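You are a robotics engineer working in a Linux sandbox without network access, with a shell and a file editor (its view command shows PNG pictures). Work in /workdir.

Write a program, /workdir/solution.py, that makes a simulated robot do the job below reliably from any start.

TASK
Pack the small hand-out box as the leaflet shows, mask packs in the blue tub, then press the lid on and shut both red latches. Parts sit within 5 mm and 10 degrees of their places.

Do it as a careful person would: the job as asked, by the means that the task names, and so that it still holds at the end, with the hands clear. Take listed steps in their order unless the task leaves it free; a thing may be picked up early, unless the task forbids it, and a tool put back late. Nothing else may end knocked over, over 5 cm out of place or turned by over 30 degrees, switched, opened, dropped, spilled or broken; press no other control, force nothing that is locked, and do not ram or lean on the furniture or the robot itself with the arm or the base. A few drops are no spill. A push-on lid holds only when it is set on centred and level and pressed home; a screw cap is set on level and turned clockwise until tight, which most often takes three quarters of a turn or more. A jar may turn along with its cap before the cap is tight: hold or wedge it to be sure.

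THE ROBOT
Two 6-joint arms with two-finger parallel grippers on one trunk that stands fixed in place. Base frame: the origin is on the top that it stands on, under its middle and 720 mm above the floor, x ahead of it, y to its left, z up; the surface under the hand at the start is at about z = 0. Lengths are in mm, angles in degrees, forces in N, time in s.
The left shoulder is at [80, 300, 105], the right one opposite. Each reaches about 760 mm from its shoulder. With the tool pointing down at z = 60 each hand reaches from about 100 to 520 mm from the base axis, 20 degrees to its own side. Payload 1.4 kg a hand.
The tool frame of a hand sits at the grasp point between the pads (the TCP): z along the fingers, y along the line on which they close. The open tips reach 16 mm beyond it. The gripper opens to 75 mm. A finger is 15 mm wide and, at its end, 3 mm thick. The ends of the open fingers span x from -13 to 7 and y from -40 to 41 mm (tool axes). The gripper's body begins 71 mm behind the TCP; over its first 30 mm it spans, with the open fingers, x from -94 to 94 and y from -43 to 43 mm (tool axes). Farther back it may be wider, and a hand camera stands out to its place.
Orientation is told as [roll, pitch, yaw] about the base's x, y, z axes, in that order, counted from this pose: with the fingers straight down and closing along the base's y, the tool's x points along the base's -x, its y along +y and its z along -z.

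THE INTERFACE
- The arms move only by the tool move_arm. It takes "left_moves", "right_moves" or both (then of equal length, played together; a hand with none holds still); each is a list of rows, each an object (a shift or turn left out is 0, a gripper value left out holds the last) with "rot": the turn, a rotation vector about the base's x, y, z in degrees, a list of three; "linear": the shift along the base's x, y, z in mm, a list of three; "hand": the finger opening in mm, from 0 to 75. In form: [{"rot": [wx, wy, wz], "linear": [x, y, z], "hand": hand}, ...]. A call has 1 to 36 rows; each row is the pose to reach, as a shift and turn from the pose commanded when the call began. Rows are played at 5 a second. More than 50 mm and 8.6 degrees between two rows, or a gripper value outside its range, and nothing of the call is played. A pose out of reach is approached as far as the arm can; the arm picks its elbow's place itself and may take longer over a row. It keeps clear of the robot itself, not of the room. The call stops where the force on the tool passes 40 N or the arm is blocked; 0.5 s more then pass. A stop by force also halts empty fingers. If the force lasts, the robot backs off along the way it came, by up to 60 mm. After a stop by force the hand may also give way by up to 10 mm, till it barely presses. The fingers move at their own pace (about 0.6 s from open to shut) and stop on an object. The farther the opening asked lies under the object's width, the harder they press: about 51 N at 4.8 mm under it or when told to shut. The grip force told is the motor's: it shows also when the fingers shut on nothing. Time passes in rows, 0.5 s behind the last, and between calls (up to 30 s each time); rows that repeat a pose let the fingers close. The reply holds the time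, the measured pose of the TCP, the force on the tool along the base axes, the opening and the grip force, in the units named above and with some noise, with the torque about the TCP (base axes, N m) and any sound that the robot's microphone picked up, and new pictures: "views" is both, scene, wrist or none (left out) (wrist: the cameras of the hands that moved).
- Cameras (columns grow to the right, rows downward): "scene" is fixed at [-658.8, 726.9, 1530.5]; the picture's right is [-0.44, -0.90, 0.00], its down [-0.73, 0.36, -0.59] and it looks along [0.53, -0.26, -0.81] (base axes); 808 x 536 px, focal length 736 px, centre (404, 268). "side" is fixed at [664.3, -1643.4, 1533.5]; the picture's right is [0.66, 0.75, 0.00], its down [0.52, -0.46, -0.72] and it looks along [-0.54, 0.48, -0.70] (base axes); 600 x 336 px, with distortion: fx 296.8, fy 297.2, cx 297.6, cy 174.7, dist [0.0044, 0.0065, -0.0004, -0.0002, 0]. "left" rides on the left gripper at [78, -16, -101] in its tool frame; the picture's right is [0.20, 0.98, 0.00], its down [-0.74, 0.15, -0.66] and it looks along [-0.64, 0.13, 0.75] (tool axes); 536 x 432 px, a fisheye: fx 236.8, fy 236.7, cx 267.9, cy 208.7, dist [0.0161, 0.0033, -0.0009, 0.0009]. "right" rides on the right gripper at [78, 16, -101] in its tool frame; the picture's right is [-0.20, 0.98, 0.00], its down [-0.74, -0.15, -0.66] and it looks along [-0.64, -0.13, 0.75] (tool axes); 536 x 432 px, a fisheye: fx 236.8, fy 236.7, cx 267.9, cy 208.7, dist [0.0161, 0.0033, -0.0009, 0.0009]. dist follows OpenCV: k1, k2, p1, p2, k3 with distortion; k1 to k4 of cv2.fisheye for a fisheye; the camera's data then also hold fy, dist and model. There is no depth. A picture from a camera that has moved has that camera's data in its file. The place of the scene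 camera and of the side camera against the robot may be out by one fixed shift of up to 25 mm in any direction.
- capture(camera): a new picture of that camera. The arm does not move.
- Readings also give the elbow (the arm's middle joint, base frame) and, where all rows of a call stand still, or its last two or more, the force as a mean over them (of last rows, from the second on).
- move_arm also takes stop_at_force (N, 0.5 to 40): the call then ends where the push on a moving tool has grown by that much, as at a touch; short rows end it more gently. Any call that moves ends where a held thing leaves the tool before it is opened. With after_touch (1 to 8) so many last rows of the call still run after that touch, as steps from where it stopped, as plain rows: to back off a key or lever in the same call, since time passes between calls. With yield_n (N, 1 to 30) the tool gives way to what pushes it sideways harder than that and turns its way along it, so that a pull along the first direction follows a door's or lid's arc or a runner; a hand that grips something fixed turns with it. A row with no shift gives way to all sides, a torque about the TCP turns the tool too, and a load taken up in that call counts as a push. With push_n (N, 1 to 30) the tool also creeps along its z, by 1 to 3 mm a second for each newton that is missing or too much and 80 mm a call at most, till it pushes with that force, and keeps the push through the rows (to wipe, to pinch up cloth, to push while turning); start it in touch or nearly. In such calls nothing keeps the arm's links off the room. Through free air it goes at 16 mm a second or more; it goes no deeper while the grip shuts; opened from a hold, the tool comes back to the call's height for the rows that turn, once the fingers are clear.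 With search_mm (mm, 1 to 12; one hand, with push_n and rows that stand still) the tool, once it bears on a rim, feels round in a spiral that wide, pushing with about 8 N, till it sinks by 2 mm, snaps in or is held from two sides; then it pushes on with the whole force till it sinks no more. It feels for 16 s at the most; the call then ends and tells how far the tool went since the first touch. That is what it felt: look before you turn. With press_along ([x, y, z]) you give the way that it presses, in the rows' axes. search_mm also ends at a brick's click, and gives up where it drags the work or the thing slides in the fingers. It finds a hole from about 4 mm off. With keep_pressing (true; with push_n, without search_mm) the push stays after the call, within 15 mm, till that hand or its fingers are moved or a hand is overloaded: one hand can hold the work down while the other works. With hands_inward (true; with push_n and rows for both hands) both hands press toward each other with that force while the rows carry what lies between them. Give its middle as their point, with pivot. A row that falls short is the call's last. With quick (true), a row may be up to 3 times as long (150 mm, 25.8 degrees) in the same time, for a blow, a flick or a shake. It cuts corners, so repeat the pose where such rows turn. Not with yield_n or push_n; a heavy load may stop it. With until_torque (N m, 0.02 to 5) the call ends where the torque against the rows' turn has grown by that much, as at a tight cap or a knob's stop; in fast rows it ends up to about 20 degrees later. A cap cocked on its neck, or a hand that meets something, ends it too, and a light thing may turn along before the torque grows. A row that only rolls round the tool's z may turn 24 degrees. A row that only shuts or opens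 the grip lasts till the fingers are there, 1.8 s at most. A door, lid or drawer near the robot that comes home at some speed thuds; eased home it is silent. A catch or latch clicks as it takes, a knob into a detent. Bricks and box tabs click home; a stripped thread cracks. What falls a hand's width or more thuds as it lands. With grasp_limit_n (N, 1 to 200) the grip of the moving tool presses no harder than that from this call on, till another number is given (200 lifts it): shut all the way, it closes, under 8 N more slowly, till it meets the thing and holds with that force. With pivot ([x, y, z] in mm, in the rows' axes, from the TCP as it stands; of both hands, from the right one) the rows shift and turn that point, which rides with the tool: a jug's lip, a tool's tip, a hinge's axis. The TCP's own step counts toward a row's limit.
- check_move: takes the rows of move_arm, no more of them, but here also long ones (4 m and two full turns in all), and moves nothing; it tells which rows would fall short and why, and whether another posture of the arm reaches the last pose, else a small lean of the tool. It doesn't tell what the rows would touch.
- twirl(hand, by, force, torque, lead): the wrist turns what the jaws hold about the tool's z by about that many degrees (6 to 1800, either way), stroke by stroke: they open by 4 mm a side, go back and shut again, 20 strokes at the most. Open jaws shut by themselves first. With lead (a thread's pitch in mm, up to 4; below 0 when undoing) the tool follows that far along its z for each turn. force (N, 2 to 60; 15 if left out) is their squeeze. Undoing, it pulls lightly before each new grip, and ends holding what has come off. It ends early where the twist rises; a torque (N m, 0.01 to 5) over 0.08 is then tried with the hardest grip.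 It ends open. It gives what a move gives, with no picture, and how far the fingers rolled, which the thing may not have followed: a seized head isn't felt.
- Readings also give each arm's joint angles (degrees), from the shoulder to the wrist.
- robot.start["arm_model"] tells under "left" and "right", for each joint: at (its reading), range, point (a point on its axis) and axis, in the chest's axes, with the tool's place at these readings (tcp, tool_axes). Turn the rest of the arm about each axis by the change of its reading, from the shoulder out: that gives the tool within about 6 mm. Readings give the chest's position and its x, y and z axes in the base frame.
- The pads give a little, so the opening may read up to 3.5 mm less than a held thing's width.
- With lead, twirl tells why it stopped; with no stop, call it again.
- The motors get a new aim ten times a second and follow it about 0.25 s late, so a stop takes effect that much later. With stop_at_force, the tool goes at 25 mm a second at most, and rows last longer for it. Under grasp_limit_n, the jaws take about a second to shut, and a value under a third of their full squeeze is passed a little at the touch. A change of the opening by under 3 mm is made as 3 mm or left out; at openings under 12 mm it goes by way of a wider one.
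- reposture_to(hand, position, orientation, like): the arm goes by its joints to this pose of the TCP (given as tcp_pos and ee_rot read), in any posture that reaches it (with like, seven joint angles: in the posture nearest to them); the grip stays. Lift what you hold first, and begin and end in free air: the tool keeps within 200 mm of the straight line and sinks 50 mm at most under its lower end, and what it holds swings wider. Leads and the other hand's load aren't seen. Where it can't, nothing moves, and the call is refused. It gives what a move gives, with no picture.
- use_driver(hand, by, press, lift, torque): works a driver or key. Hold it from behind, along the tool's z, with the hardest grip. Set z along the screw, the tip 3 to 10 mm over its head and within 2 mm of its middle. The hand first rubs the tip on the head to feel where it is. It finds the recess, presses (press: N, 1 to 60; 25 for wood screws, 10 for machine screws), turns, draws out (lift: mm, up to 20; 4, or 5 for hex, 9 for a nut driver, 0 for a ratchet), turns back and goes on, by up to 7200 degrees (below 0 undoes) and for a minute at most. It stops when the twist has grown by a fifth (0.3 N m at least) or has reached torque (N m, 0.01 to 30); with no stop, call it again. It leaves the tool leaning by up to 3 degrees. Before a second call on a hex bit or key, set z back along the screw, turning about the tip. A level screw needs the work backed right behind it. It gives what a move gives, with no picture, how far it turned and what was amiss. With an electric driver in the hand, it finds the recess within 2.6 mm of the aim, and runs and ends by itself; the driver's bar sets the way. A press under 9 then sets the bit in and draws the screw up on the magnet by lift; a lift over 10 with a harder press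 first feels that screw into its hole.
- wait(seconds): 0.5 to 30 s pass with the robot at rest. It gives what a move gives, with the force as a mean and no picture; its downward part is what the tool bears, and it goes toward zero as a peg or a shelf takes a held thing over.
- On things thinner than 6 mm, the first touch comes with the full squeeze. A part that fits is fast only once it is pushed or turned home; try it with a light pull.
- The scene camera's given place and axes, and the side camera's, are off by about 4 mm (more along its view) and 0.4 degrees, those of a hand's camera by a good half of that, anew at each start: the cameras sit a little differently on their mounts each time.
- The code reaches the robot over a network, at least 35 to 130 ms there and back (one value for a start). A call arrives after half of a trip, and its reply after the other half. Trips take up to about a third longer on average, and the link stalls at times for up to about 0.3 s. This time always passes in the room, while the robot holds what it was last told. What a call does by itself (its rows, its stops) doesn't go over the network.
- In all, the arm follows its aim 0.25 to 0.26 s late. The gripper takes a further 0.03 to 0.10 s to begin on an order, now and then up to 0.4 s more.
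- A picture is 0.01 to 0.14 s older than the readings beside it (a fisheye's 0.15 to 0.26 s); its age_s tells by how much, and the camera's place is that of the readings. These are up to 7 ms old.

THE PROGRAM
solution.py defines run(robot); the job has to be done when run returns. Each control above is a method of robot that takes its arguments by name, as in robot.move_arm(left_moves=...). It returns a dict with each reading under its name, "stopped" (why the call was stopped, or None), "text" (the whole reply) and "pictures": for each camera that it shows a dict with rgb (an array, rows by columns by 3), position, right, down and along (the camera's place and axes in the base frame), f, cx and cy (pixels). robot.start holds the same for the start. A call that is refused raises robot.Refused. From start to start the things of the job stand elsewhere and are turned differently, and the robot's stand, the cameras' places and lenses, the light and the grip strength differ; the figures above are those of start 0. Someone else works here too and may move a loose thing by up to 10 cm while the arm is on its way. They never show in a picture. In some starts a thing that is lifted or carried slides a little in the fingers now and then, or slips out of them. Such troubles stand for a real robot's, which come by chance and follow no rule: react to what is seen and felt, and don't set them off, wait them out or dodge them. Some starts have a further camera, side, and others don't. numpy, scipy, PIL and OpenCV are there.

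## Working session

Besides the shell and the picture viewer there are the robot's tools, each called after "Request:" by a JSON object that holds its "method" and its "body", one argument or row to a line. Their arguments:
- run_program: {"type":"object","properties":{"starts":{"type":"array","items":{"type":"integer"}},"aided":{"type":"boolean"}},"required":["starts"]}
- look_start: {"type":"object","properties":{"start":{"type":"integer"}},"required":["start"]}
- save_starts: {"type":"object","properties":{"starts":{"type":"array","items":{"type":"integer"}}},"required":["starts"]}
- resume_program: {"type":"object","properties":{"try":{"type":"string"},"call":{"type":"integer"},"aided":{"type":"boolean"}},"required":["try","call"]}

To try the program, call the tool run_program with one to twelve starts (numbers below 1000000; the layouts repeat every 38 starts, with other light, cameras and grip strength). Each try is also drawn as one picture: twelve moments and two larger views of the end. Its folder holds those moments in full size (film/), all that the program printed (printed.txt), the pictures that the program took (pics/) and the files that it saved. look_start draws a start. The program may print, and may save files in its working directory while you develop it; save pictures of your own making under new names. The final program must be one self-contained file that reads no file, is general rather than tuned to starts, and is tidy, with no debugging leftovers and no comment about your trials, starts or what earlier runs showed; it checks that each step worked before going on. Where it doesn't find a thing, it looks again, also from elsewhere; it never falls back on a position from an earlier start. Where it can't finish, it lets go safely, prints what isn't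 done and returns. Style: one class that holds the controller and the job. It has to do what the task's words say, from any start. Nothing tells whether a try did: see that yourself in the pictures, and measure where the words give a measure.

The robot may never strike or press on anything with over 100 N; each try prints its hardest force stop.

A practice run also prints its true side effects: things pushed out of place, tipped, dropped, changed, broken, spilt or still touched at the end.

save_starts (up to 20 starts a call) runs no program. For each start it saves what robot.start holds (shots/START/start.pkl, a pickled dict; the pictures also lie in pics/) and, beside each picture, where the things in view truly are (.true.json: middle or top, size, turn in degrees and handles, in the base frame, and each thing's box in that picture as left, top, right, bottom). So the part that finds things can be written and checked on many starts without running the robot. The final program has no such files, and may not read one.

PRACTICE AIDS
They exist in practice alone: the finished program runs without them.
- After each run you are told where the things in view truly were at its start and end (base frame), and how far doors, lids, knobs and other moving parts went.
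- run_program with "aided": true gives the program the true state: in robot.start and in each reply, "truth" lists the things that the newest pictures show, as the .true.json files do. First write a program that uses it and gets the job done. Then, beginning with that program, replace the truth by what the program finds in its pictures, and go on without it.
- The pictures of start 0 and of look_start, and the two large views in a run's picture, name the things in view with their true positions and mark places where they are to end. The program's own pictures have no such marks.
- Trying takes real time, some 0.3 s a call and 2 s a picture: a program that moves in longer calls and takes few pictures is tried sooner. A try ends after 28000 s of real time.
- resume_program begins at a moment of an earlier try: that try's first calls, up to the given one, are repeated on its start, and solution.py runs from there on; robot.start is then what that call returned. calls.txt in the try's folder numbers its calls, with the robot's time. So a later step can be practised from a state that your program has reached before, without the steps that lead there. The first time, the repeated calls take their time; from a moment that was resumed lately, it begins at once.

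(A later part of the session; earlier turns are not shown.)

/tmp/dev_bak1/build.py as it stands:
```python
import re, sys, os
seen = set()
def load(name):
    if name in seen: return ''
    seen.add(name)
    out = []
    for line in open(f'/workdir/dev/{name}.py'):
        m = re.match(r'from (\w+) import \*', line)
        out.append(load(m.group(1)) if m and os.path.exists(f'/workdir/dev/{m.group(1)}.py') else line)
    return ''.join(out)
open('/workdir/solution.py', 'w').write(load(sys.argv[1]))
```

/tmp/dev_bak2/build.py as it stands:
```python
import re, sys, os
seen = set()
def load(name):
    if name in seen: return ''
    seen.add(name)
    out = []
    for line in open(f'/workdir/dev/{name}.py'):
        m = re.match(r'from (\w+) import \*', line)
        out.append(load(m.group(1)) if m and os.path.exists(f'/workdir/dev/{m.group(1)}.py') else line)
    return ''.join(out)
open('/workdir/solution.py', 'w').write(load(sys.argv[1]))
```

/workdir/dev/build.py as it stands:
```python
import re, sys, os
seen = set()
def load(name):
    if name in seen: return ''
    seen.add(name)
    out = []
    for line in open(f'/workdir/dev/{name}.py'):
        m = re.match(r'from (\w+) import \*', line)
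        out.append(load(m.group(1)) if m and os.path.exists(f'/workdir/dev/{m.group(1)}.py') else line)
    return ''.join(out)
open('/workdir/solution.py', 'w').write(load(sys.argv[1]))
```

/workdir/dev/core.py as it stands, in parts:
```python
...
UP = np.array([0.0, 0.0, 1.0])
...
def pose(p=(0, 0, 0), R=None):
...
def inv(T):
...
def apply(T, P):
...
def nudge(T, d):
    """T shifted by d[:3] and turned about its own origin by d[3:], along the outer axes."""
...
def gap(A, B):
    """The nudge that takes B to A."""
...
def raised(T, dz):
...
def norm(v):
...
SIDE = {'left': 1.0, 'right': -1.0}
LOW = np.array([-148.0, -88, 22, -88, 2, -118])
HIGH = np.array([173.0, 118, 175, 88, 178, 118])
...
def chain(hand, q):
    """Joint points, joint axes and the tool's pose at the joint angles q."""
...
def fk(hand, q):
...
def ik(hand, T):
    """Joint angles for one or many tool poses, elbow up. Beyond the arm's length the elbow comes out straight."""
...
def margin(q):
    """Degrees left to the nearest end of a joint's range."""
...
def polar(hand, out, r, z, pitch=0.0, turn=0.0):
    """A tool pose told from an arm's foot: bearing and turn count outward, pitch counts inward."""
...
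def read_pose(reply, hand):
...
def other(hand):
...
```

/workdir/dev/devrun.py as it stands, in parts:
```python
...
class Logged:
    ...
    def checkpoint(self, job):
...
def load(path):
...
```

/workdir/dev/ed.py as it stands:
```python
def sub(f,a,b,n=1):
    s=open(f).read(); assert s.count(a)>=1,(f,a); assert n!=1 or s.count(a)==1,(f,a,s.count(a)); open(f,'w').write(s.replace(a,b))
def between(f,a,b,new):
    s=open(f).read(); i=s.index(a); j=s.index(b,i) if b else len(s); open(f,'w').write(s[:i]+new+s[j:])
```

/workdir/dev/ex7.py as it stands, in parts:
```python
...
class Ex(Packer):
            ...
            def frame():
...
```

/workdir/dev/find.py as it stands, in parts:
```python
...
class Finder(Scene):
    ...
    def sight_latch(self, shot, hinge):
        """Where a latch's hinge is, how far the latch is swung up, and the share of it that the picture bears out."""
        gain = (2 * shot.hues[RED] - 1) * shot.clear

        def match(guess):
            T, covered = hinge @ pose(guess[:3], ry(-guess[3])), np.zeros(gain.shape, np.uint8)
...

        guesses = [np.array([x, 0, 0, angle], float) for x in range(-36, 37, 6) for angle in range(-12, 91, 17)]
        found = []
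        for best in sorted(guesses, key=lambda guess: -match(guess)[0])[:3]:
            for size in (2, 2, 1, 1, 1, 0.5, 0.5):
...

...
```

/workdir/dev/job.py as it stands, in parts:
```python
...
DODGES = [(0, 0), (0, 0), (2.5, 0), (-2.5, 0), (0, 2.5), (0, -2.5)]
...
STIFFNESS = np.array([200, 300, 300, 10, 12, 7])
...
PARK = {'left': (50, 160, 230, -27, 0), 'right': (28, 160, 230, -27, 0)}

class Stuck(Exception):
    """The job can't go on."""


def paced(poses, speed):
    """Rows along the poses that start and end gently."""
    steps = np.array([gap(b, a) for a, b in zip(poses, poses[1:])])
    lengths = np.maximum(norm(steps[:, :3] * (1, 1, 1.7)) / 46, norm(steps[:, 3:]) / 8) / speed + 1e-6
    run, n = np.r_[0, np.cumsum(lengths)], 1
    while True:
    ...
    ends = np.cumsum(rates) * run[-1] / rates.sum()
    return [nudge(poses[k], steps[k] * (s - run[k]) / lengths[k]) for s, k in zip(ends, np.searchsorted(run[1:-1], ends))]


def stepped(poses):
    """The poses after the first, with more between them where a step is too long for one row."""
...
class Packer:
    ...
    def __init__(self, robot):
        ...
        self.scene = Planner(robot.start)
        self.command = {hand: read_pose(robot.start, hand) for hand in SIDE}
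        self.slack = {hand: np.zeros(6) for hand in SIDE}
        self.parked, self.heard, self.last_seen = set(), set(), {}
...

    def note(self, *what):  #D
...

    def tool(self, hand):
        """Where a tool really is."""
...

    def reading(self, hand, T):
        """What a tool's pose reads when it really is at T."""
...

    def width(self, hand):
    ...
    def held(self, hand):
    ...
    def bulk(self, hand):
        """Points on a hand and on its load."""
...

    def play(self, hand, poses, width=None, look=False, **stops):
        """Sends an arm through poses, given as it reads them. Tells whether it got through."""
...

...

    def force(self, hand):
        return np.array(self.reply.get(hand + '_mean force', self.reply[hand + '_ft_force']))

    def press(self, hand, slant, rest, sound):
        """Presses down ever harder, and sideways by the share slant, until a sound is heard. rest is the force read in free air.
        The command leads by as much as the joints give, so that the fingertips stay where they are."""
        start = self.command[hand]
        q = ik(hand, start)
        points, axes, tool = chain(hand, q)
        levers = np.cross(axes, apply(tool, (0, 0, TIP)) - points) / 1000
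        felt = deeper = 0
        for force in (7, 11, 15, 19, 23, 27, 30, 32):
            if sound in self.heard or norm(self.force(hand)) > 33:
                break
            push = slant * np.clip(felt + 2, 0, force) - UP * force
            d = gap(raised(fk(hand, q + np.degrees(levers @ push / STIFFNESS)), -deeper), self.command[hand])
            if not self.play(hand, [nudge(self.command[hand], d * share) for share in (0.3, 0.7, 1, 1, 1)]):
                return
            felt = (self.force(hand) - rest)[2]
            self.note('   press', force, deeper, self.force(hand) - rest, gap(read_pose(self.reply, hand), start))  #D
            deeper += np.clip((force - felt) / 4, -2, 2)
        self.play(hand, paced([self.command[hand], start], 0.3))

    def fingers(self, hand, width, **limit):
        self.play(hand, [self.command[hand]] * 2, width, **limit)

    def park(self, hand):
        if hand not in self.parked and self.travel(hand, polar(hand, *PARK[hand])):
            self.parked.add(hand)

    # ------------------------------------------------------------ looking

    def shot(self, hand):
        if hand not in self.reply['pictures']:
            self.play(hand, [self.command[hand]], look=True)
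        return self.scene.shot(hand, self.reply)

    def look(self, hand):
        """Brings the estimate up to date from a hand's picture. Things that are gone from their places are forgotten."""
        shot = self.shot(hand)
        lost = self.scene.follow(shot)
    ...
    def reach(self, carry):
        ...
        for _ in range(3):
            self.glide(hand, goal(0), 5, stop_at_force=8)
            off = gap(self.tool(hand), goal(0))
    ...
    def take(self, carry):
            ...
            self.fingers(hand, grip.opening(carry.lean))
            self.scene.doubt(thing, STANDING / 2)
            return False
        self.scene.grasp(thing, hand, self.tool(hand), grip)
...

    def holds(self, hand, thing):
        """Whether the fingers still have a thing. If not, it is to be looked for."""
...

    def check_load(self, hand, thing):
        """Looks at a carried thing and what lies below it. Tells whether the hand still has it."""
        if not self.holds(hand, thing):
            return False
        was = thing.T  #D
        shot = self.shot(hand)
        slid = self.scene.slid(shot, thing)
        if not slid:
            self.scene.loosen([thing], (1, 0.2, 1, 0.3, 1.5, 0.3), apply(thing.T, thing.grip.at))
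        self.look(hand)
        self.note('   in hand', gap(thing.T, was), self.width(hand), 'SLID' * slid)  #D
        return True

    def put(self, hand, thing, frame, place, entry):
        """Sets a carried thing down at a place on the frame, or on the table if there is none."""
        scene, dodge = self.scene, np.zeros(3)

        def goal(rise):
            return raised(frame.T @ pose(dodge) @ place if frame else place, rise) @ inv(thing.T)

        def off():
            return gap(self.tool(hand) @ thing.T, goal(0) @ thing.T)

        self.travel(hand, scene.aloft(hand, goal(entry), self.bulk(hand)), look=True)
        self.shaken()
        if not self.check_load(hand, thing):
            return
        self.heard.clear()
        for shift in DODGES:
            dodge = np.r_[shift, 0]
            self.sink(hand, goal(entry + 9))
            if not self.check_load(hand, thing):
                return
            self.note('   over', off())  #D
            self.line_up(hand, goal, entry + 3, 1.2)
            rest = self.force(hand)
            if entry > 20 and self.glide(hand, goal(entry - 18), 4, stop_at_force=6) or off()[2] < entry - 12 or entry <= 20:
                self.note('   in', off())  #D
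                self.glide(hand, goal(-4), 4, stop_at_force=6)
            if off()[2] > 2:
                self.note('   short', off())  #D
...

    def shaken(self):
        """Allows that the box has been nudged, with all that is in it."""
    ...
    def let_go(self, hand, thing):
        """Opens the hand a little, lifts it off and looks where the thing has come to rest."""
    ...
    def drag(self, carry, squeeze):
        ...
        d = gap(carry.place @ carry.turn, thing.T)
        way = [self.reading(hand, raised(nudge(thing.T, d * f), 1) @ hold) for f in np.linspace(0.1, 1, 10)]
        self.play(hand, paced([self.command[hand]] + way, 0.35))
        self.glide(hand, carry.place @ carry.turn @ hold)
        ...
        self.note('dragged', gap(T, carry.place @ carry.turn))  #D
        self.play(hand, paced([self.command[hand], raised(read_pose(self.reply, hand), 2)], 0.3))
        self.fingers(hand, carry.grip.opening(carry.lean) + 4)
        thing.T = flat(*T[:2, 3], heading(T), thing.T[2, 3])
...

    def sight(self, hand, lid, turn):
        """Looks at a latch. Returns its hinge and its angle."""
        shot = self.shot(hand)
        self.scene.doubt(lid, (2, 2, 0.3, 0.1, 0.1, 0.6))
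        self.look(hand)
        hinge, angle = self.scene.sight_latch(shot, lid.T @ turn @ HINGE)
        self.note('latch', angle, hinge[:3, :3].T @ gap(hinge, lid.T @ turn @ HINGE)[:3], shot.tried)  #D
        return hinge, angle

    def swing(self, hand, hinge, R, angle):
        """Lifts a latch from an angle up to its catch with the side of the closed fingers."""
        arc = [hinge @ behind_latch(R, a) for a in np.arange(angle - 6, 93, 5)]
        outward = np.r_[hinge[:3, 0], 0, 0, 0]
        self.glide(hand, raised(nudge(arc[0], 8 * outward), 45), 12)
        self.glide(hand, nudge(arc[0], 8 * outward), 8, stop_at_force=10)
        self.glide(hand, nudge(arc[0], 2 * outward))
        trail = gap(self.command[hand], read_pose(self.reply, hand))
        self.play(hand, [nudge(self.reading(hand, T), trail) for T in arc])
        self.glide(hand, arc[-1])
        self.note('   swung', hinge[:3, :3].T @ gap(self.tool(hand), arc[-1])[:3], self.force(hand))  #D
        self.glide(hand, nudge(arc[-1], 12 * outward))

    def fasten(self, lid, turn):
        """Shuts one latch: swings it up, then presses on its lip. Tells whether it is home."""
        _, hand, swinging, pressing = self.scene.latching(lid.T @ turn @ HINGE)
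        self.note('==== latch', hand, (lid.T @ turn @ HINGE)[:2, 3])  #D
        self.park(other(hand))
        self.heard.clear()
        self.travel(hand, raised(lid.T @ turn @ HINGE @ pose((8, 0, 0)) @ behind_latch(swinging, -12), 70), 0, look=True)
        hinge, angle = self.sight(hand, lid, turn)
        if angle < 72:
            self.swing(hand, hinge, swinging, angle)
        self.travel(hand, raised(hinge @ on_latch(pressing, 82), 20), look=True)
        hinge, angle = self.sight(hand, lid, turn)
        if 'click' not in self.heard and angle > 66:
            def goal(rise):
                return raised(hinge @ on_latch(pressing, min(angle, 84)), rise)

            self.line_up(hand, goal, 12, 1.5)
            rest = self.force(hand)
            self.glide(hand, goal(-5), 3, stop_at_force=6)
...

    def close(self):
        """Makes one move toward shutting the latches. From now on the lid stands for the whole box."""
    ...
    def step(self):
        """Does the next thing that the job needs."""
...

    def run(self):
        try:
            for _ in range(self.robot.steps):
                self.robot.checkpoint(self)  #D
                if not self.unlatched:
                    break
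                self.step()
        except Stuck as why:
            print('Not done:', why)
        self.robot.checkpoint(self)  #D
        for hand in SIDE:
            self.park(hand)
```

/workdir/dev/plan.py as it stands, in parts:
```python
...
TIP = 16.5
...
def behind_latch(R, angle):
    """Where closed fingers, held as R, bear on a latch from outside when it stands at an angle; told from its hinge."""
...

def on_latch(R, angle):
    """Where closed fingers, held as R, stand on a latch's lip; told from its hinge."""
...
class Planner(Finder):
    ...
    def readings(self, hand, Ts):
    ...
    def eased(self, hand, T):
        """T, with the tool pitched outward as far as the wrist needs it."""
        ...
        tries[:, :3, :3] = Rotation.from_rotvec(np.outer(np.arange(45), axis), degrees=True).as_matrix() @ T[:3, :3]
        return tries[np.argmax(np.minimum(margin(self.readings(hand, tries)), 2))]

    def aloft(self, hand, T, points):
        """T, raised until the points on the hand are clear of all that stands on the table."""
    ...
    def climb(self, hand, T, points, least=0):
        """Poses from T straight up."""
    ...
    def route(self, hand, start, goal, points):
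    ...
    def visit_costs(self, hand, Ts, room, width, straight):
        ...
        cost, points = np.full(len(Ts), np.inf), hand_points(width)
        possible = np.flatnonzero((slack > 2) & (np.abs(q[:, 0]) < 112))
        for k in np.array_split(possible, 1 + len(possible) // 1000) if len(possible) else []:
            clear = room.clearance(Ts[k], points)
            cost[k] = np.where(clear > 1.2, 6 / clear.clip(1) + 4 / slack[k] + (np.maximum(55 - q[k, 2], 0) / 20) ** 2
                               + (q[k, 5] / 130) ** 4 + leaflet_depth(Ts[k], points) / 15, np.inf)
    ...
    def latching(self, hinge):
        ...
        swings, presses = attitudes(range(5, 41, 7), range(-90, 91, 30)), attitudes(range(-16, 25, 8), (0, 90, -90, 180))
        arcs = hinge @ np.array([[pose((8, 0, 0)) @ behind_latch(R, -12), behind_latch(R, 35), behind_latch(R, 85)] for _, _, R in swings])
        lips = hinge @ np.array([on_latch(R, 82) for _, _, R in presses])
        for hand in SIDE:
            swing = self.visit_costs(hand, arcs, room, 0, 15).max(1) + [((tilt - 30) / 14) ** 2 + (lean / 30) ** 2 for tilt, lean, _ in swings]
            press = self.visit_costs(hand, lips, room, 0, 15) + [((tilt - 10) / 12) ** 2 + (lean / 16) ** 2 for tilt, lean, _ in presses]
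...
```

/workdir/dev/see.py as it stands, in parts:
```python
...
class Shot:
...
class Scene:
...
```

View /workdir/v/a.png

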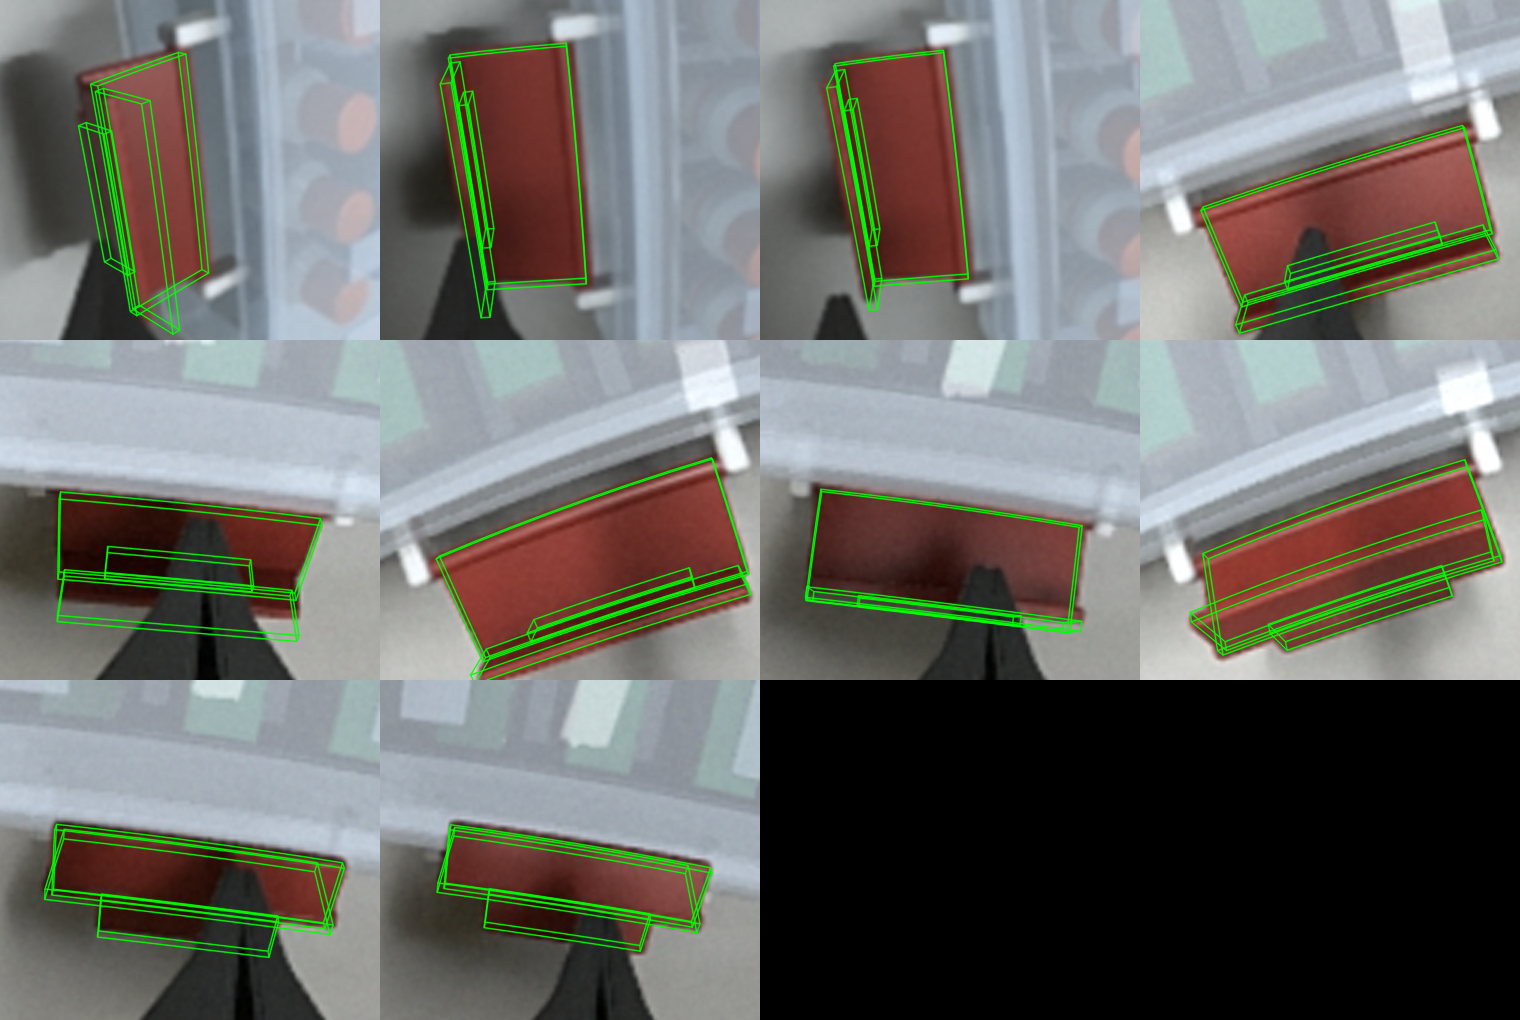

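```bash
cd /workdir/dev; python3 - <<'E'
from ed import *
sub('core.py','LOW = np.array([-148.0, -88, 22,','LOW = np.array([-148.0, -88, 28,')
sub('plan.py','return tries[np.argmax(np.minimum(margin(self.readings(hand, tries)), 2))]','return tries[np.argmax(np.minimum(margin(self.readings(hand, tries)), 3))]')
sub('plan.py','(slack > 2) & (np.abs','(slack > 2.5) & (np.abs')
sub('plan.py','4 / slack[k] +','4 / (slack[k] - 1) +')
sub('plan.py','''[[pose((8, 0, 0)) @ behind_latch(R, -12), behind_latch(R, 35), behind_latch(R, 85)] for _, _, R in swings]''','''[[before_latch(R, 0), before_latch(R, 25), behind_latch(R, 35), behind_latch(R, 85)] for _, _, R in swings]''')
sub('plan.py','''swing = self.visit_costs(hand, arcs, room, 0, 15)''','''swing = self.visit_costs(hand, arcs, room, 0, 8)''')
sub('plan.py','''def on_latch(R, angle):''','''def before_latch(R, rise):
    """Where such fingers pass by an open latch on their way down to it."""
    return pose((8 + min(rise, 30) * 0.45, 0, rise)) @ behind_latch(R, -12)


def on_latch(R, angle):''')
sub('find.py','''        gain = (2 * shot.hues[RED] - 1) * shot.clear

''','''        lid = np.zeros(shot.clear.shape, np.uint8)
        cv2.fillPoly(lid, [shot.project(apply(hinge @ inv(HINGE), [(100, 0, 0)] + [(153, y, 0) for y in range(-60, 61, 20)])).astype(np.int32)], 1)
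        gain = (2 * shot.hues[RED] - 1 + lid * (1 - shot.hues[RED])) * shot.clear

''')
sub('find.py',"for x in range(-36, 37, 6) for angle in range(-12, 91, 17)]","for x in range(-36, 37, 4) for angle in range(-12, 91, 11)]")
sub('find.py',"-match(guess)[0])[:3]:","-match(guess)[0])[:5]:")
between('job.py','class Stuck','def paced','''class Stuck(Exception):
    """The job can't go on."""


class Slipped(Exception):
    """A thing has left the fingers."""


''')
sub('job.py','''    """Rows along the poses that start and end gently."""''','''    """The way along the poses, in steps that start and end gently."""''')
sub('job.py','''    return [nudge(poses[k], steps[k] * (s - run[k]) / lengths[k]) for s, k in zip(ends, np.searchsorted(run[1:-1], ends))]''','''    return poses[:1] + [nudge(poses[k], steps[k] * (s - run[k]) / lengths[k]) for s, k in zip(ends, np.searchsorted(run[1:-1], ends))]''')
sub('job.py','''        self.command = {hand: read_pose(robot.start, hand) for hand in SIDE}
''','')
between('job.py','    def tool(self, hand)','    def reading(','''    def read(self, hand):
        return read_pose(self.reply, hand)

    def tool(self, hand):
        """Where a tool really is."""
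        return nudge(self.scene.true_pose(hand, ik(hand, self.read(hand))), self.slack[hand])

''')
between('job.py','    def play(self','    def park(','''    def force(self, hand):
        return np.array(self.reply.get(hand + '_mean force', self.reply[hand + '_ft_force']))

    def touch(self, hand):
        """The growth of force that tells a touch: the straighter the elbow, the more of the joints' friction shows as force."""
        return float(6.4 / max(np.sin(np.radians(ik(hand, self.read(hand))[2] - 14)), 0.4))

    def play(self, hand, poses, width=None, look=False, **stops):
        """Sends an arm along poses, given as it reads them; the first stands for where it is. Tells whether it got through."""
        base, poses = poses[0], stepped(poses + poses[-1:] * (3 if look else 0))
        self.parked.discard(hand)
        while poses:
            rows = np.array([gap(T, base) for T in poses[:36]])
            rows = rows[np.cumsum(norm(rows[:, 3:]) > 170) == 0]
            moves = [dict(linear=row[:3].tolist(), rot=row[3:].tolist()) for row in rows]
            if width is not None:
                moves[0]['hand'] = float(np.clip(width, 0, 75))
            base, poses = poses[len(rows) - 1], poses[len(rows):]
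            self.reply = self.robot.move_arm(**{hand + '_moves': moves}, views='wrist' if look and not poses else 'none', **stops)
            self.heard.update(re.findall(r'\\w+', ' '.join(re.findall('heard:.*', self.reply['text']))))
            short = self.reply['stopped'] or 'out of reach' in self.reply['text'] or norm(gap(self.read(hand), base)[:3]) > 45
            if short:  #D
                self.note('stop', str(self.reply['stopped'] or [r for k, r in self.reply.items() if 'reach' in k])[:85], gap(self.read(hand), base), self.reply[hand + '_ft_force'])  #D
            self.mind_load(hand)
            if short:
                return False
        return True

    def mind_load(self, hand):
        """Checks that the fingers still have their load. If not, it is to be looked for."""
        thing = self.held(hand)
        if thing and 'left the tool' in (self.reply['stopped'] or ''):
            self.reply = self.robot.wait(seconds=1)
        if thing and self.width(hand) < 0.45 * thing.grip.thickness:
            self.note('SLIPPED', thing.kind, self.tool(hand)[:3, 3], self.heard)  #D
            self.last_seen[thing.kind] = self.tool(hand)[:3, 3]
            self.scene.remove(thing)
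            raise Slipped

    def go(self, hand, way, speed=1.0, width=None, look=False):
        """Takes a tool through true poses."""
        return self.play(hand, paced([self.read(hand)] + [self.reading(hand, T) for T in way], speed), width, look)

    def travel(self, hand, goal, width=None, look=False):
        """Goes over the things on the table to a pose."""
        for _ in range(3):
            way = self.scene.route(hand, self.tool(hand), self.scene.eased(hand, goal), self.bulk(hand))
            if self.go(hand, way[1:], 1.0, width, look):
                return
            self.lift(hand, 30)
        raise Stuck(f'the {hand} arm is hindered')

    def lift(self, hand, rise, look=False):
        """Goes straight up, at least until the hand is clear of all on the table."""
        self.go(hand, self.scene.climb(hand, self.tool(hand), self.bulk(hand), rise)[1:], look=look)

    def sink(self, hand, goal):
        """Goes down to a pose near by, for a picture from there."""
        self.go(hand, [self.scene.eased(hand, goal)], 0.4, look=True)

    def glide(self, hand, goal, pace=6.0, look=False, gently=None):
        """Goes straight to a pose near by. With gently, it stops at that much more than a touch."""
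        start = self.read(hand)
        d = gap(self.reading(hand, goal), start)
        n = int(max(norm(d[:3]) / pace, norm(d[3:]) / 4)) + 4
        rates = np.minimum(np.minimum(np.arange(1, n + 1), np.arange(n, 0, -1)), 4)
        shares = np.r_[0, np.cumsum(rates) / rates.sum(), 1]
        stops = {} if gently is None else dict(stop_at_force=self.touch(hand) + gently)
        return self.play(hand, [nudge(start, d * share) for share in shares], look=look, **stops)

    def line_up(self, hand, goal, height, within):
        """Creeps down from a height until the tool is right over goal(0). Joints that keep moving one way trail least."""
        for rise in height - np.arange(0, 7, 2):
            free = self.glide(hand, goal(rise), 2, gently=8)
            off = gap(self.tool(hand), goal(rise))
            self.note('   line', off)  #D
            if not free or norm(off[:2]) < within and norm(off[3:]) < within:
                break

    def press(self, hand, slant, rest, sound):
        """Presses down ever harder, and sideways by the share slant, until a sound is heard. rest is the force read in free air.
        The command leads by as much as the joints give, so that the fingertips stay where they are."""
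        start = lead = self.read(hand)
        q = ik(hand, start)
        points, axes, tool = chain(hand, q)
        levers = np.cross(axes, apply(tool, (0, 0, TIP)) - points) / 1000
        felt = deeper = 0
        for force in (7, 11, 15, 19, 23, 27, 30, 32):
            if sound in self.heard or norm(self.force(hand)) > 33 or start[2, 3] - self.read(hand)[2, 3] > 13:
                break
            push = slant * np.clip(felt + 2, 0, force) - UP * force
            d = gap(raised(fk(hand, q + np.degrees(levers @ push / STIFFNESS)), -deeper), lead)
            if not self.play(hand, [nudge(lead, d * share) for share in (0, 0.3, 0.7, 1, 1, 1)]):
                return
            lead, felt = nudge(lead, d), (self.force(hand) - rest)[2]
            self.note('   press', force, deeper, self.force(hand) - rest, gap(self.read(hand), start))  #D
            deeper += np.clip((force - felt) / 4, -2, 2)
        self.play(hand, paced([lead, start], 0.3))

    def fingers(self, hand, width, **limit):
        self.play(hand, [self.read(hand)] * 3, width, **limit)

''')
sub('job.py','''        if hand not in self.parked and self.travel(hand, polar(hand, *PARK[hand])):
            self.parked.add(hand)''','''        if hand not in self.parked:
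            self.travel(hand, polar(hand, *PARK[hand]))
            self.parked.add(hand)''')
sub('job.py',"self.play(hand, [self.command[hand]], look=True)\n        return self.scene.shot","self.play(hand, [self.read(hand)], look=True)\n        return self.scene.shot")
sub('job.py',"self.glide(hand, goal(0), 5, stop_at_force=8)","self.glide(hand, goal(0), 5, gently=2)")
sub('job.py','''            self.scene.doubt(thing, STANDING / 2)
            return False''','''            self.lift(hand, 35)
            self.scene.doubt(thing, STANDING / 2)
            return False''')
between('job.py','    def holds(','    def shaken(','''    def check_load(self, hand, thing):
        """Looks at a carried thing and what lies below it. Returns the things that are gone from their places."""
        was = thing.T  #D
        slid = self.scene.slid(self.shot(hand), thing)
        if not slid:
            self.scene.loosen([thing], (1, 0.2, 1, 0.3, 1.5, 0.3), apply(thing.T, thing.grip.at))
        self.shaken()
        lost = self.look(hand)
        self.note('   in hand', gap(thing.T, was), self.width(hand), 'SLID' * slid)  #D
        return lost

    def put(self, hand, thing, frame, place, entry):
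        """Sets a carried thing down at a place on the frame, or on the table if there is none."""
        scene, dodge, seat = self.scene, np.zeros(3), thing.kind == 'lid' and frame

        def goal(rise):
            return raised(frame.T @ pose(dodge) @ place if frame else place, rise) @ inv(thing.T)

        def off():
            return gap(self.tool(hand) @ thing.T, goal(0) @ thing.T)

        self.travel(hand, scene.aloft(hand, goal(entry), self.bulk(hand)), look=True)
        self.check_load(hand, thing)
        self.heard.clear()
        for shift in DODGES:
            dodge = np.r_[shift, 0]
            self.sink(hand, goal(entry + 9))
            self.check_load(hand, thing)
            self.note('   over', off())  #D
            self.line_up(hand, goal, entry + 3, 1.2)
            rest = self.force(hand)
            if entry <= 20 or self.glide(hand, goal(entry - 18), 4, gently=0) or off()[2] < entry - 12:
                self.note('   in', off())  #D
                self.glide(hand, goal(-4), 4, gently=0)
            if off()[2] > 2:
                self.note('   short', off())  #D
                self.glide(hand, goal(-4), 3, gently=1)
            self.note('   down', off())  #D
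            if seat and off()[2] < 5.5:
                self.press(hand, np.zeros(3), rest, 'snap')
            if 'snap' in self.heard or off()[2] < (1.5 if seat else 3.5):
                break
            self.play(hand, [self.read(hand)], look=True)  #D
        self.let_go(hand, thing)

''')
sub('job.py','''        way = [self.reading(hand, raised(nudge(thing.T, d * f), 1) @ hold) for f in np.linspace(0.1, 1, 10)]
        self.play(hand, paced([self.command[hand]] + way, 0.35))''','''        self.go(hand, [raised(nudge(thing.T, d * f), 1) @ hold for f in np.linspace(0.1, 1, 10)], 0.35)''')
sub('job.py','''        self.play(hand, paced([self.command[hand], raised(read_pose(self.reply, hand), 2)], 0.3))
''','')
between('job.py','    def sight(','    def close(','''    def sight(self, hand, lid, turn):
        """Looks at a latch. Returns its hinge and its angle; the angle is None if the latch doesn't show."""
        shot = self.shot(hand)
        self.scene.doubt(lid, (3, 3, 0.3, 0.1, 0.1, 0.8))
        self.look(hand)
        expected = lid.T @ turn @ HINGE
        hinge, angle, share = self.scene.sight_latch(shot, expected)
        self.note('latch', angle, (inv(expected) @ hinge)[:3, 3], share)  #D
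        if share < 0.6:
            return expected, None
        if norm(gap(hinge, expected)) > 8:
            lid.T = hinge @ inv(turn @ HINGE)
        return hinge, angle

    def swing(self, hand, hinge, R):
        """Lifts a latch up to its catch with the side of the closed fingers."""
        self.go(hand, [hinge @ before_latch(R, 45)], 0.4)
        self.glide(hand, hinge @ before_latch(R, 30))
        if not self.glide(hand, hinge @ before_latch(R, 0), 5, gently=3) and gap(self.tool(hand), hinge @ before_latch(R, 0))[2] > 4:
            return
        self.glide(hand, hinge @ pose((2, 0, 0)) @ behind_latch(R, -12))
        end = hinge @ pose((-3, 0, 0)) @ behind_latch(R, 88)
        arc = [self.reading(hand, hinge @ behind_latch(R, angle)) for angle in range(-10, 89, 7)]
        if self.play(hand, [self.read(hand)] + arc):
            self.glide(hand, end)
        self.note('   swung', hinge[:3, :3].T @ gap(self.tool(hand), end)[:3], self.force(hand))  #D
        self.glide(hand, pose(14 * hinge[:3, 0]) @ self.tool(hand))

    def fasten(self, lid, turn):
        """Shuts one latch: swings it up, then presses on its lip. Tells whether it is home."""
        hinge = lid.T @ turn @ HINGE
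        _, hand, swinging, pressing = self.scene.latching(hinge)
        self.note('==== latch', hand, hinge[:2, 3])  #D
        self.park(other(hand))
        self.heard.clear()
        self.travel(hand, hinge @ before_latch(swinging, 70), 0, look=True)
        hinge, angle = self.sight(hand, lid, turn)
        if angle is None:
            return False
        if angle < 70:
            self.swing(hand, hinge, swinging)
        self.travel(hand, raised(hinge @ on_latch(pressing, 82), 20), look=True)
        hinge, angle = self.sight(hand, lid, turn)
        if 'click' not in self.heard and (angle or 0) > 62:
            def goal(rise):
                return raised(hinge @ on_latch(pressing, min(angle, 86)), rise)

            self.line_up(hand, goal, 12, 1.5)
            rest = self.force(hand)
            self.glide(hand, goal(-5), 3, gently=0)
            self.note('   touch', hinge[:3, :3].T @ gap(self.tool(hand), goal(0))[:3])  #D
            self.press(hand, -0.42 * hinge[:3, 0], rest, 'click')
            self.lift(hand, 20, look=True)
            angle = self.sight(hand, lid, turn)[1]
        return 'click' in self.heard and (angle or 0) > 62

''')
between('job.py','    def run(self)','        self.robot.checkpoint(self)  #D\n        for hand','''    def run(self):
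        try:
            for _ in range(self.robot.steps):
                self.robot.checkpoint(self)  #D
                if not self.unlatched:
                    break
                try:
                    self.step()
                except Slipped:
                    pass
        except Stuck as why:
            print('Not done:', why)
''')
E
grep -n "self.command\|stop_at_force" job.py; python3 t22.py; time python3 t18.py
```

```text
159:        stops = {} if gently is None else dict(stop_at_force=self.touch(hand) + gently)
283 prior [-5.04  1.38  0.03] found [-5.03  3.37 -0.48] 5.0 0.77 0.23
290 prior [30.35  1.57 -0.02] found [-2.15  1.92  1.29] -14.0 0.96 0.21
302 prior [30.31  1.31  0.05] found [-2.17  2.83  1.11] -14.0 0.95 0.2
304 prior [-28.93  -4.24   0.25] found [-2.43 -4.45 -1.22] -14.0 0.88 0.19
311 prior [ 0.29 -2.29  0.31] found [ 6.3  -1.35 -1.42] -14.0 0.81 0.19
312 prior [-0.47 -4.81  0.2 ] found [-1.47 -4.3   0.2 ] -14.0 0.96 0.19
319 prior [ 0.21 -2.71 -0.23] found [ 4.21 -2.24 -1.23] 31.0 0.73 0.19
320 prior [-0.18 -1.86 -0.16] found [-1.17 -1.35 -0.91] 28.0 0.93 0.19
327 prior [ 0.99 -2.29 -0.09] found [ 3.49 -1.81 -1.09] 81.0 0.83 0.21
337 prior [ 1.03 -2.44 -0.16] found [ 1.03 -2.44 -0.16] 92.0 0.83 0.2Traceback (most recent call last):
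  File "/workdir/dev/t18.py", line 12, in <module>
    m=sc.make_room(lid)
TypeError: Planner.make_room() missing 1 required positional argument: 'home'

real	0m0.831s
user	0m0.958s
sys	0m0.076s
```

```bash
cd /workdir/dev; cat t18.py; sed -i 's/sc.make_room(lid)/sc.make_room(lid,raised(lid.T,-SEAT))/' t18.py; time python3 t18.py
```

```text
from tv import *
from plan import *
import pickle,time
sc=Planner(pickle.load(open('/workdir/shots/0/start.pkl','rb')))
for s in range(38):
    B=[T for k,T in truth_of(s) if k=='box'][0]; sc.things=[]; sc.cov=sc.cov[:2*NA,:2*NA]
    lid=sc.add('lid',B@flat(0,0,0,SEAT)); out=[]; t=time.time()
    for turn in turns('lid'):
        H=lid.T@turn@HINGE; c,h,R,P=sc.latching(H)
        d=lambda R:'%3.0f/%3.0f%s'%(np.degrees(np.arctan2(-R[0,2],-R[2,2])),np.degrees(np.arcsin(R[1,2])),'f' if R[0,0]<-.7 else 'b' if R[0,0]>.7 else 's')
        out.append('(%4d,%4d) %5.1f %s %s %s'%(*H[:2,3],c,h[0],d(R),d(P)))
    m=sc.make_room(lid)
    print(s,' | '.join(out), m and (round(m.cost,1),m.hand,gap(m.place,lid.T)[:2].round()), '%.1f'%(time.time()-t))
0 ( 232, 371)   2.3 l  26/-15f   8/  0f | ( 237,  46)   1.6 r  33/  0s   8/  0s None 0.8
1 ( 453,  45)   8.0 r  19/ 30s   8/ 30f | ( 142, 146)   2.2 l  26/-15s   8/  0s None 0.7
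2 ( 337,-162)   1.7 r  33/  0s   8/  0s | ( 302, 162)   1.6 l  33/  0s   8/  0s None 0.7
3 ( 292,-157)   1.6 r  33/  0s   8/  0s | ( 257, 167)   1.6 l  33/  0s   8/  0s None 0.7
4 ( 214, 176)   1.7 l  26/  0s   8/  0s | ( 281,-142)   1.7 r  33/  0s   8/  0s None 0.8
5 ( 403, -34)   5.3 l  26/-30s  -0/-15f | (  82, -97)   3.0 l  26/ 15f   8/  0f None 0.8
6 ( 310, -50)   1.6 r  33/  0s   8/  0s | ( 293, 274)   2.0 l  33/  0f   8/  0s None 0.7
7 ( 252, 305)   1.9 l  26/  0s   8/  0s | ( 275, -19)   1.6 r  33/  0s   8/  0s None 0.7
8 ( 292, -51)   1.6 r  33/  0s   8/  0s | ( 309, 273)   2.1 l  26/  0f   8/  0f None 0.7
9 (  75,   6)   inf l   5/-45s  -0/  0s | ( 400,  -4)   6.1 r  19/ 30s  -0/ 15f (np.float64(9.5), 'left', array([ 0., 20.])) 7.8
10 ( 264,  20)   1.6 r  33/  0s   8/  0s | ( 299, 345)   2.2 l  26/-15f   8/  0f None 0.7
11 ( 302, -16)   1.7 r  33/  0s   8/  0s | ( 273, 308)   2.1 l  26/  0f   8/  0f None 0.7
12 ( 323, -48)   1.7 r  33/  0s   8/  0s | ( 266, 272)   1.8 l  33/  0s   8/  0s None 0.7
13 ( 316,  49)   1.8 r  33/  0s  16/  0s | ( 299, 374)   2.2 l  26/-15f   8/  0f None 0.7
14 ( 352, 139)   2.6 l  26/ 15f   8/  0f | ( 352, 465)   2.6 l  26/-15f   8/  0f None 0.7
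15 ( 285,   8)   1.6 r  33/  0s   8/  0s | ( 308, 333)   2.2 l  33/-15f   8/  0f None 0.8
16 ( 276, -33)   1.6 r  33/  0s   8/  0s | ( 355, 283)   2.2 l  33/-15f   8/  0f None 0.8
17 ( 308,-169)   1.6 r  33/  0s   8/  0s | ( 359, 151)   1.8 l  33/  0s   8/  0s None 0.7
18 ( 117,-100)   2.7 l  26/ 15s   8/  0f | ( 442,-111)   8.0 r  12/ 45s  -0/ 15s None 0.7
19 ( 249, -25)   1.6 r  33/  0s   8/  0s | ( 278, 299)   2.1 l  26/  0f   8/  0f None 0.8
20 ( 293,  27)   1.7 r  33/  0s   8/  0s | ( 338, 350)   2.2 l  26/-15f   8/  0f None 0.7
21 ( 340,  37)   1.8 r  33/  0s  16/  0s | ( 340, 363)   2.2 l  26/-15f   8/  0f None 0.7
22 ( 409, -14)   6.6 l  19/-30s  -0/-15f | (  84, -37)   inf l   5/-45s   8/  0s (np.float64(8.9), 'right', array([20.,  0.])) 7.8
23 ( 296,  54)   1.7 r  33/  0s  16/  0s | ( 296, 380)   2.2 l  26/-15f   8/  0f None 0.6
24 ( 437,  28)   8.6 r  12/ 30s  -8/ 15f | ( 116,  79)   2.6 r  26/  0f   8/  0f None 0.7
25 (  92,-102)   2.5 l  33/  0f   8/  0f | ( 417,-119)   6.3 r  12/ 30s   8/ 15s None 0.6
26 ( 273, -87)   1.6 r  33/  0s   8/  0s | ( 346, 229)   2.1 l  26/  0f   8/  0f None 0.7
27 ( 320,  63)   1.8 r  33/  0s  16/  0s | ( 315, 388)   2.2 l  26/-15f   8/  0f None 0.7
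28 ( 232, 245)   1.9 l  33/  0s   8/  0s | ( 215, -79)   1.6 r  33/  0s   8/  0s None 0.7
29 ( 254, 252)   1.9 l  33/  0s   8/  0s | ( 265, -72)   1.6 r  33/  0s   8/  0s None 0.7
30 ( 288, -61)   1.6 r  33/  0s   8/  0s | ( 283, 263)   2.0 l  33/  0f   8/  0s None 0.6
31 ( 247, 221)   1.8 l  33/  0s   8/  0s | ( 218,-103)   1.6 r  33/  0s   8/  0s None 0.7
32 ( 263, 296)   2.1 l  26/  0f   8/  0f | ( 246, -28)   1.6 r  33/  0s   8/  0s None 0.7
33 ( 326,  28)   1.7 r  33/  0s  16/  0s | ( 337, 353)   2.2 l  26/-15f   8/  0f None 0.6
34 (  96, -70)   4.0 l  19/  0f   8/  0f | ( 421, -47)   8.2 r   5/ 30s   8/ 15s None 0.7
35 ( 127, 157)   2.6 l  33/-15s   8/  0s | ( 452, 152)   8.1 l   5/-30s  -0/  0s None 0.7
36 ( 341,-163)   1.7 r  33/  0s   8/  0s | ( 324, 161)   1.6 l  33/  0s   8/  0s None 0.6
37 ( 296, 180)   1.7 l  33/  0s   8/  0s | ( 245,-140)   1.6 r  33/  0s   8/  0s None 0.7
real	0m41.565s
user	0m40.698s
sys	0m0.718s
```

```bash
cd /workdir/dev; echo '{"steps": 45}' > conf.json; python3 build.py devrun; python3 -c "import ast;ast.parse(open('/workdir/solution.py').read())"
```

```text
(no output)
```

Request:
{"method": "run_program", "body": {
  "starts": [3,9],
  "aided": true
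}}

```text
start 3: the program ran to its end; ended at 681 s after 233 calls; force stops 0; side effects: none; picture: runs/020_start3/film.png
truly, at the start (base frame, mm): hand-out box middle [275.0, 5.0, 38.0], turned -84.0 degrees; mask tub middle [528.0, 49.0, 22.0], turned 160.0 degrees; face mask pack middle [195.0, 203.0, 28.0], turned 176.0 degrees; pocket wipes pack middle [471.0, -215.0, 28.0], turned -152.0 degrees; pocket gel bottle middle [487.0, -327.0, 33.0], turned 21.0 degrees; face mask pack middle [330.0, 292.0, 28.0], turned 21.0 degrees; pocket wipes pack middle [170.0, -250.0, 28.0], turned -172.0 degrees; pocket gel bottle middle [449.0, -434.0, 33.0], turned -21.0 degrees; face mask pack middle [302.0, 345.0, 28.0], turned 2.0 degrees; pocket wipes pack middle [206.0, -513.0, 28.0], turned -45.0 degrees; pocket gel bottle middle [540.0, -348.0, 33.0], turned -177.0 degrees; face mask pack middle [351.0, 546.0, 28.0], turned -92.0 degrees; pocket wipes pack middle [287.0, -305.0, 28.0], turned 154.0 degrees; pocket gel bottle middle [321.0, -464.0, 33.0], turned -95.0 degrees; face mask pack middle [171.0, 371.0, 28.0], turned -9.0 degrees; pocket wipes pack middle [406.0, -567.0, 28.0], turned -27.0 degrees
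truly, at the end (base frame, mm): hand-out box middle [276.0, 2.0, 38.0], turned -84.0 degrees; mask tub middle [266.0, 83.0, 26.0], turned -83.0 degrees; face mask pack middle [197.0, 74.0, 36.0], turned 98.0 degrees; pocket wipes pack middle [312.0, -28.0, 32.0], turned -84.0 degrees; pocket gel bottle middle [487.0, -327.0, 33.0], turned 21.0 degrees; face mask pack middle [265.0, 82.0, 36.0], turned -83.0 degrees; pocket wipes pack middle [212.0, -37.0, 42.0], turned 96.0 degrees; pocket gel bottle middle [449.0, -434.0, 33.0], turned -21.0 degrees; face mask pack middle [231.0, 78.0, 36.0], turned -83.0 degrees; pocket wipes pack middle [244.0, -34.0, 32.0], turned 96.0 degrees; pocket gel bottle middle [540.0, -348.0, 33.0], turned -177.0 degrees; face mask pack middle [299.0, 86.0, 36.0], turned 97.0 degrees; pocket wipes pack middle [278.0, -30.0, 32.0], turned -84.0 degrees; pocket gel bottle middle [321.0, -464.0, 33.0], turned -95.0 degrees; face mask pack middle [333.0, 94.0, 36.0], turned -82.0 degrees; pocket wipes pack middle [347.0, -26.0, 32.0], turned 96.0 degrees
Not done: a wipes was not found

start 9: the program ran to its end; ended at 3547 s after 1797 calls; force stops 0; side effects: none; picture: runs/020_start9/film.png
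truly, at the start (base frame, mm): hand-out box middle [238.0, 1.0, 38.0], turned 178.0 degrees; mask tub middle [541.0, 95.0, 22.0], turned -81.0 degrees; face mask pack middle [239.0, 509.0, 28.0], turned -164.0 degrees; pocket wipes pack middle [436.0, -236.0, 28.0], turned -163.0 degrees; pocket gel bottle middle [417.0, -148.0, 33.0], turned -113.0 degrees; face mask pack middle [193.0, 188.0, 28.0], turned -60.0 degrees; pocket wipes pack middle [262.0, -447.0, 28.0], turned -24.0 degrees; pocket gel bottle middle [508.0, -17.0, 33.0], turned 87.0 degrees; face mask pack middle [350.0, 245.0, 28.0], turned -163.0 degrees; pocket wipes pack middle [440.0, -433.0, 28.0], turned 70.0 degrees; pocket gel bottle middle [525.0, -400.0, 33.0], turned 156.0 degrees; face mask pack middle [305.0, 371.0, 28.0], turned -12.0 degrees; pocket wipes pack middle [380.0, -341.0, 28.0], turned -170.0 degrees; pocket gel bottle middle [498.0, -168.0, 33.0], turned -3.0 degrees; face mask pack middle [322.0, 426.0, 28.0], turned 12.0 degrees; pocket wipes pack middle [515.0, -315.0, 28.0], turned -37.0 degrees
truly, at the end (base frame, mm): hand-out box middle [246.0, 1.0, 38.0], turned 176.0 degrees; mask tub middle [325.0, -5.0, 26.0], turned 175.0 degrees; face mask pack middle [321.0, -40.0, 36.0], turned 175.0 degrees; pocket wipes pack middle [215.0, 36.0, 32.0], turned 176.0 degrees; pocket gel bottle middle [142.0, 8.0, 37.0], turned 20.0 degrees; face mask pack middle [318.0, -74.0, 36.0], turned 175.0 degrees; pocket wipes pack middle [209.0, -32.0, 32.0], turned -4.0 degrees; pocket gel bottle middle [138.0, -60.0, 37.0], turned 143.0 degrees; face mask pack middle [324.0, -4.0, 36.0], turned 175.0 degrees; pocket wipes pack middle [218.0, 70.0, 32.0], turned 176.0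 degrees; pocket gel bottle middle [141.0, -26.0, 37.0], turned -111.0 degrees; face mask pack middle [332.0, 62.0, 36.0], turned -5.0 degrees; pocket wipes pack middle [210.0, 2.0, 32.0], turned 176.0 degrees; pocket gel bottle middle [147.0, 76.0, 37.0], turned 71.0 degrees; face mask pack middle [328.0, 29.0, 36.0], turned -5.0 degrees; pocket wipes pack middle [208.0, -66.0, 32.0], turned -4.0 degrees
```

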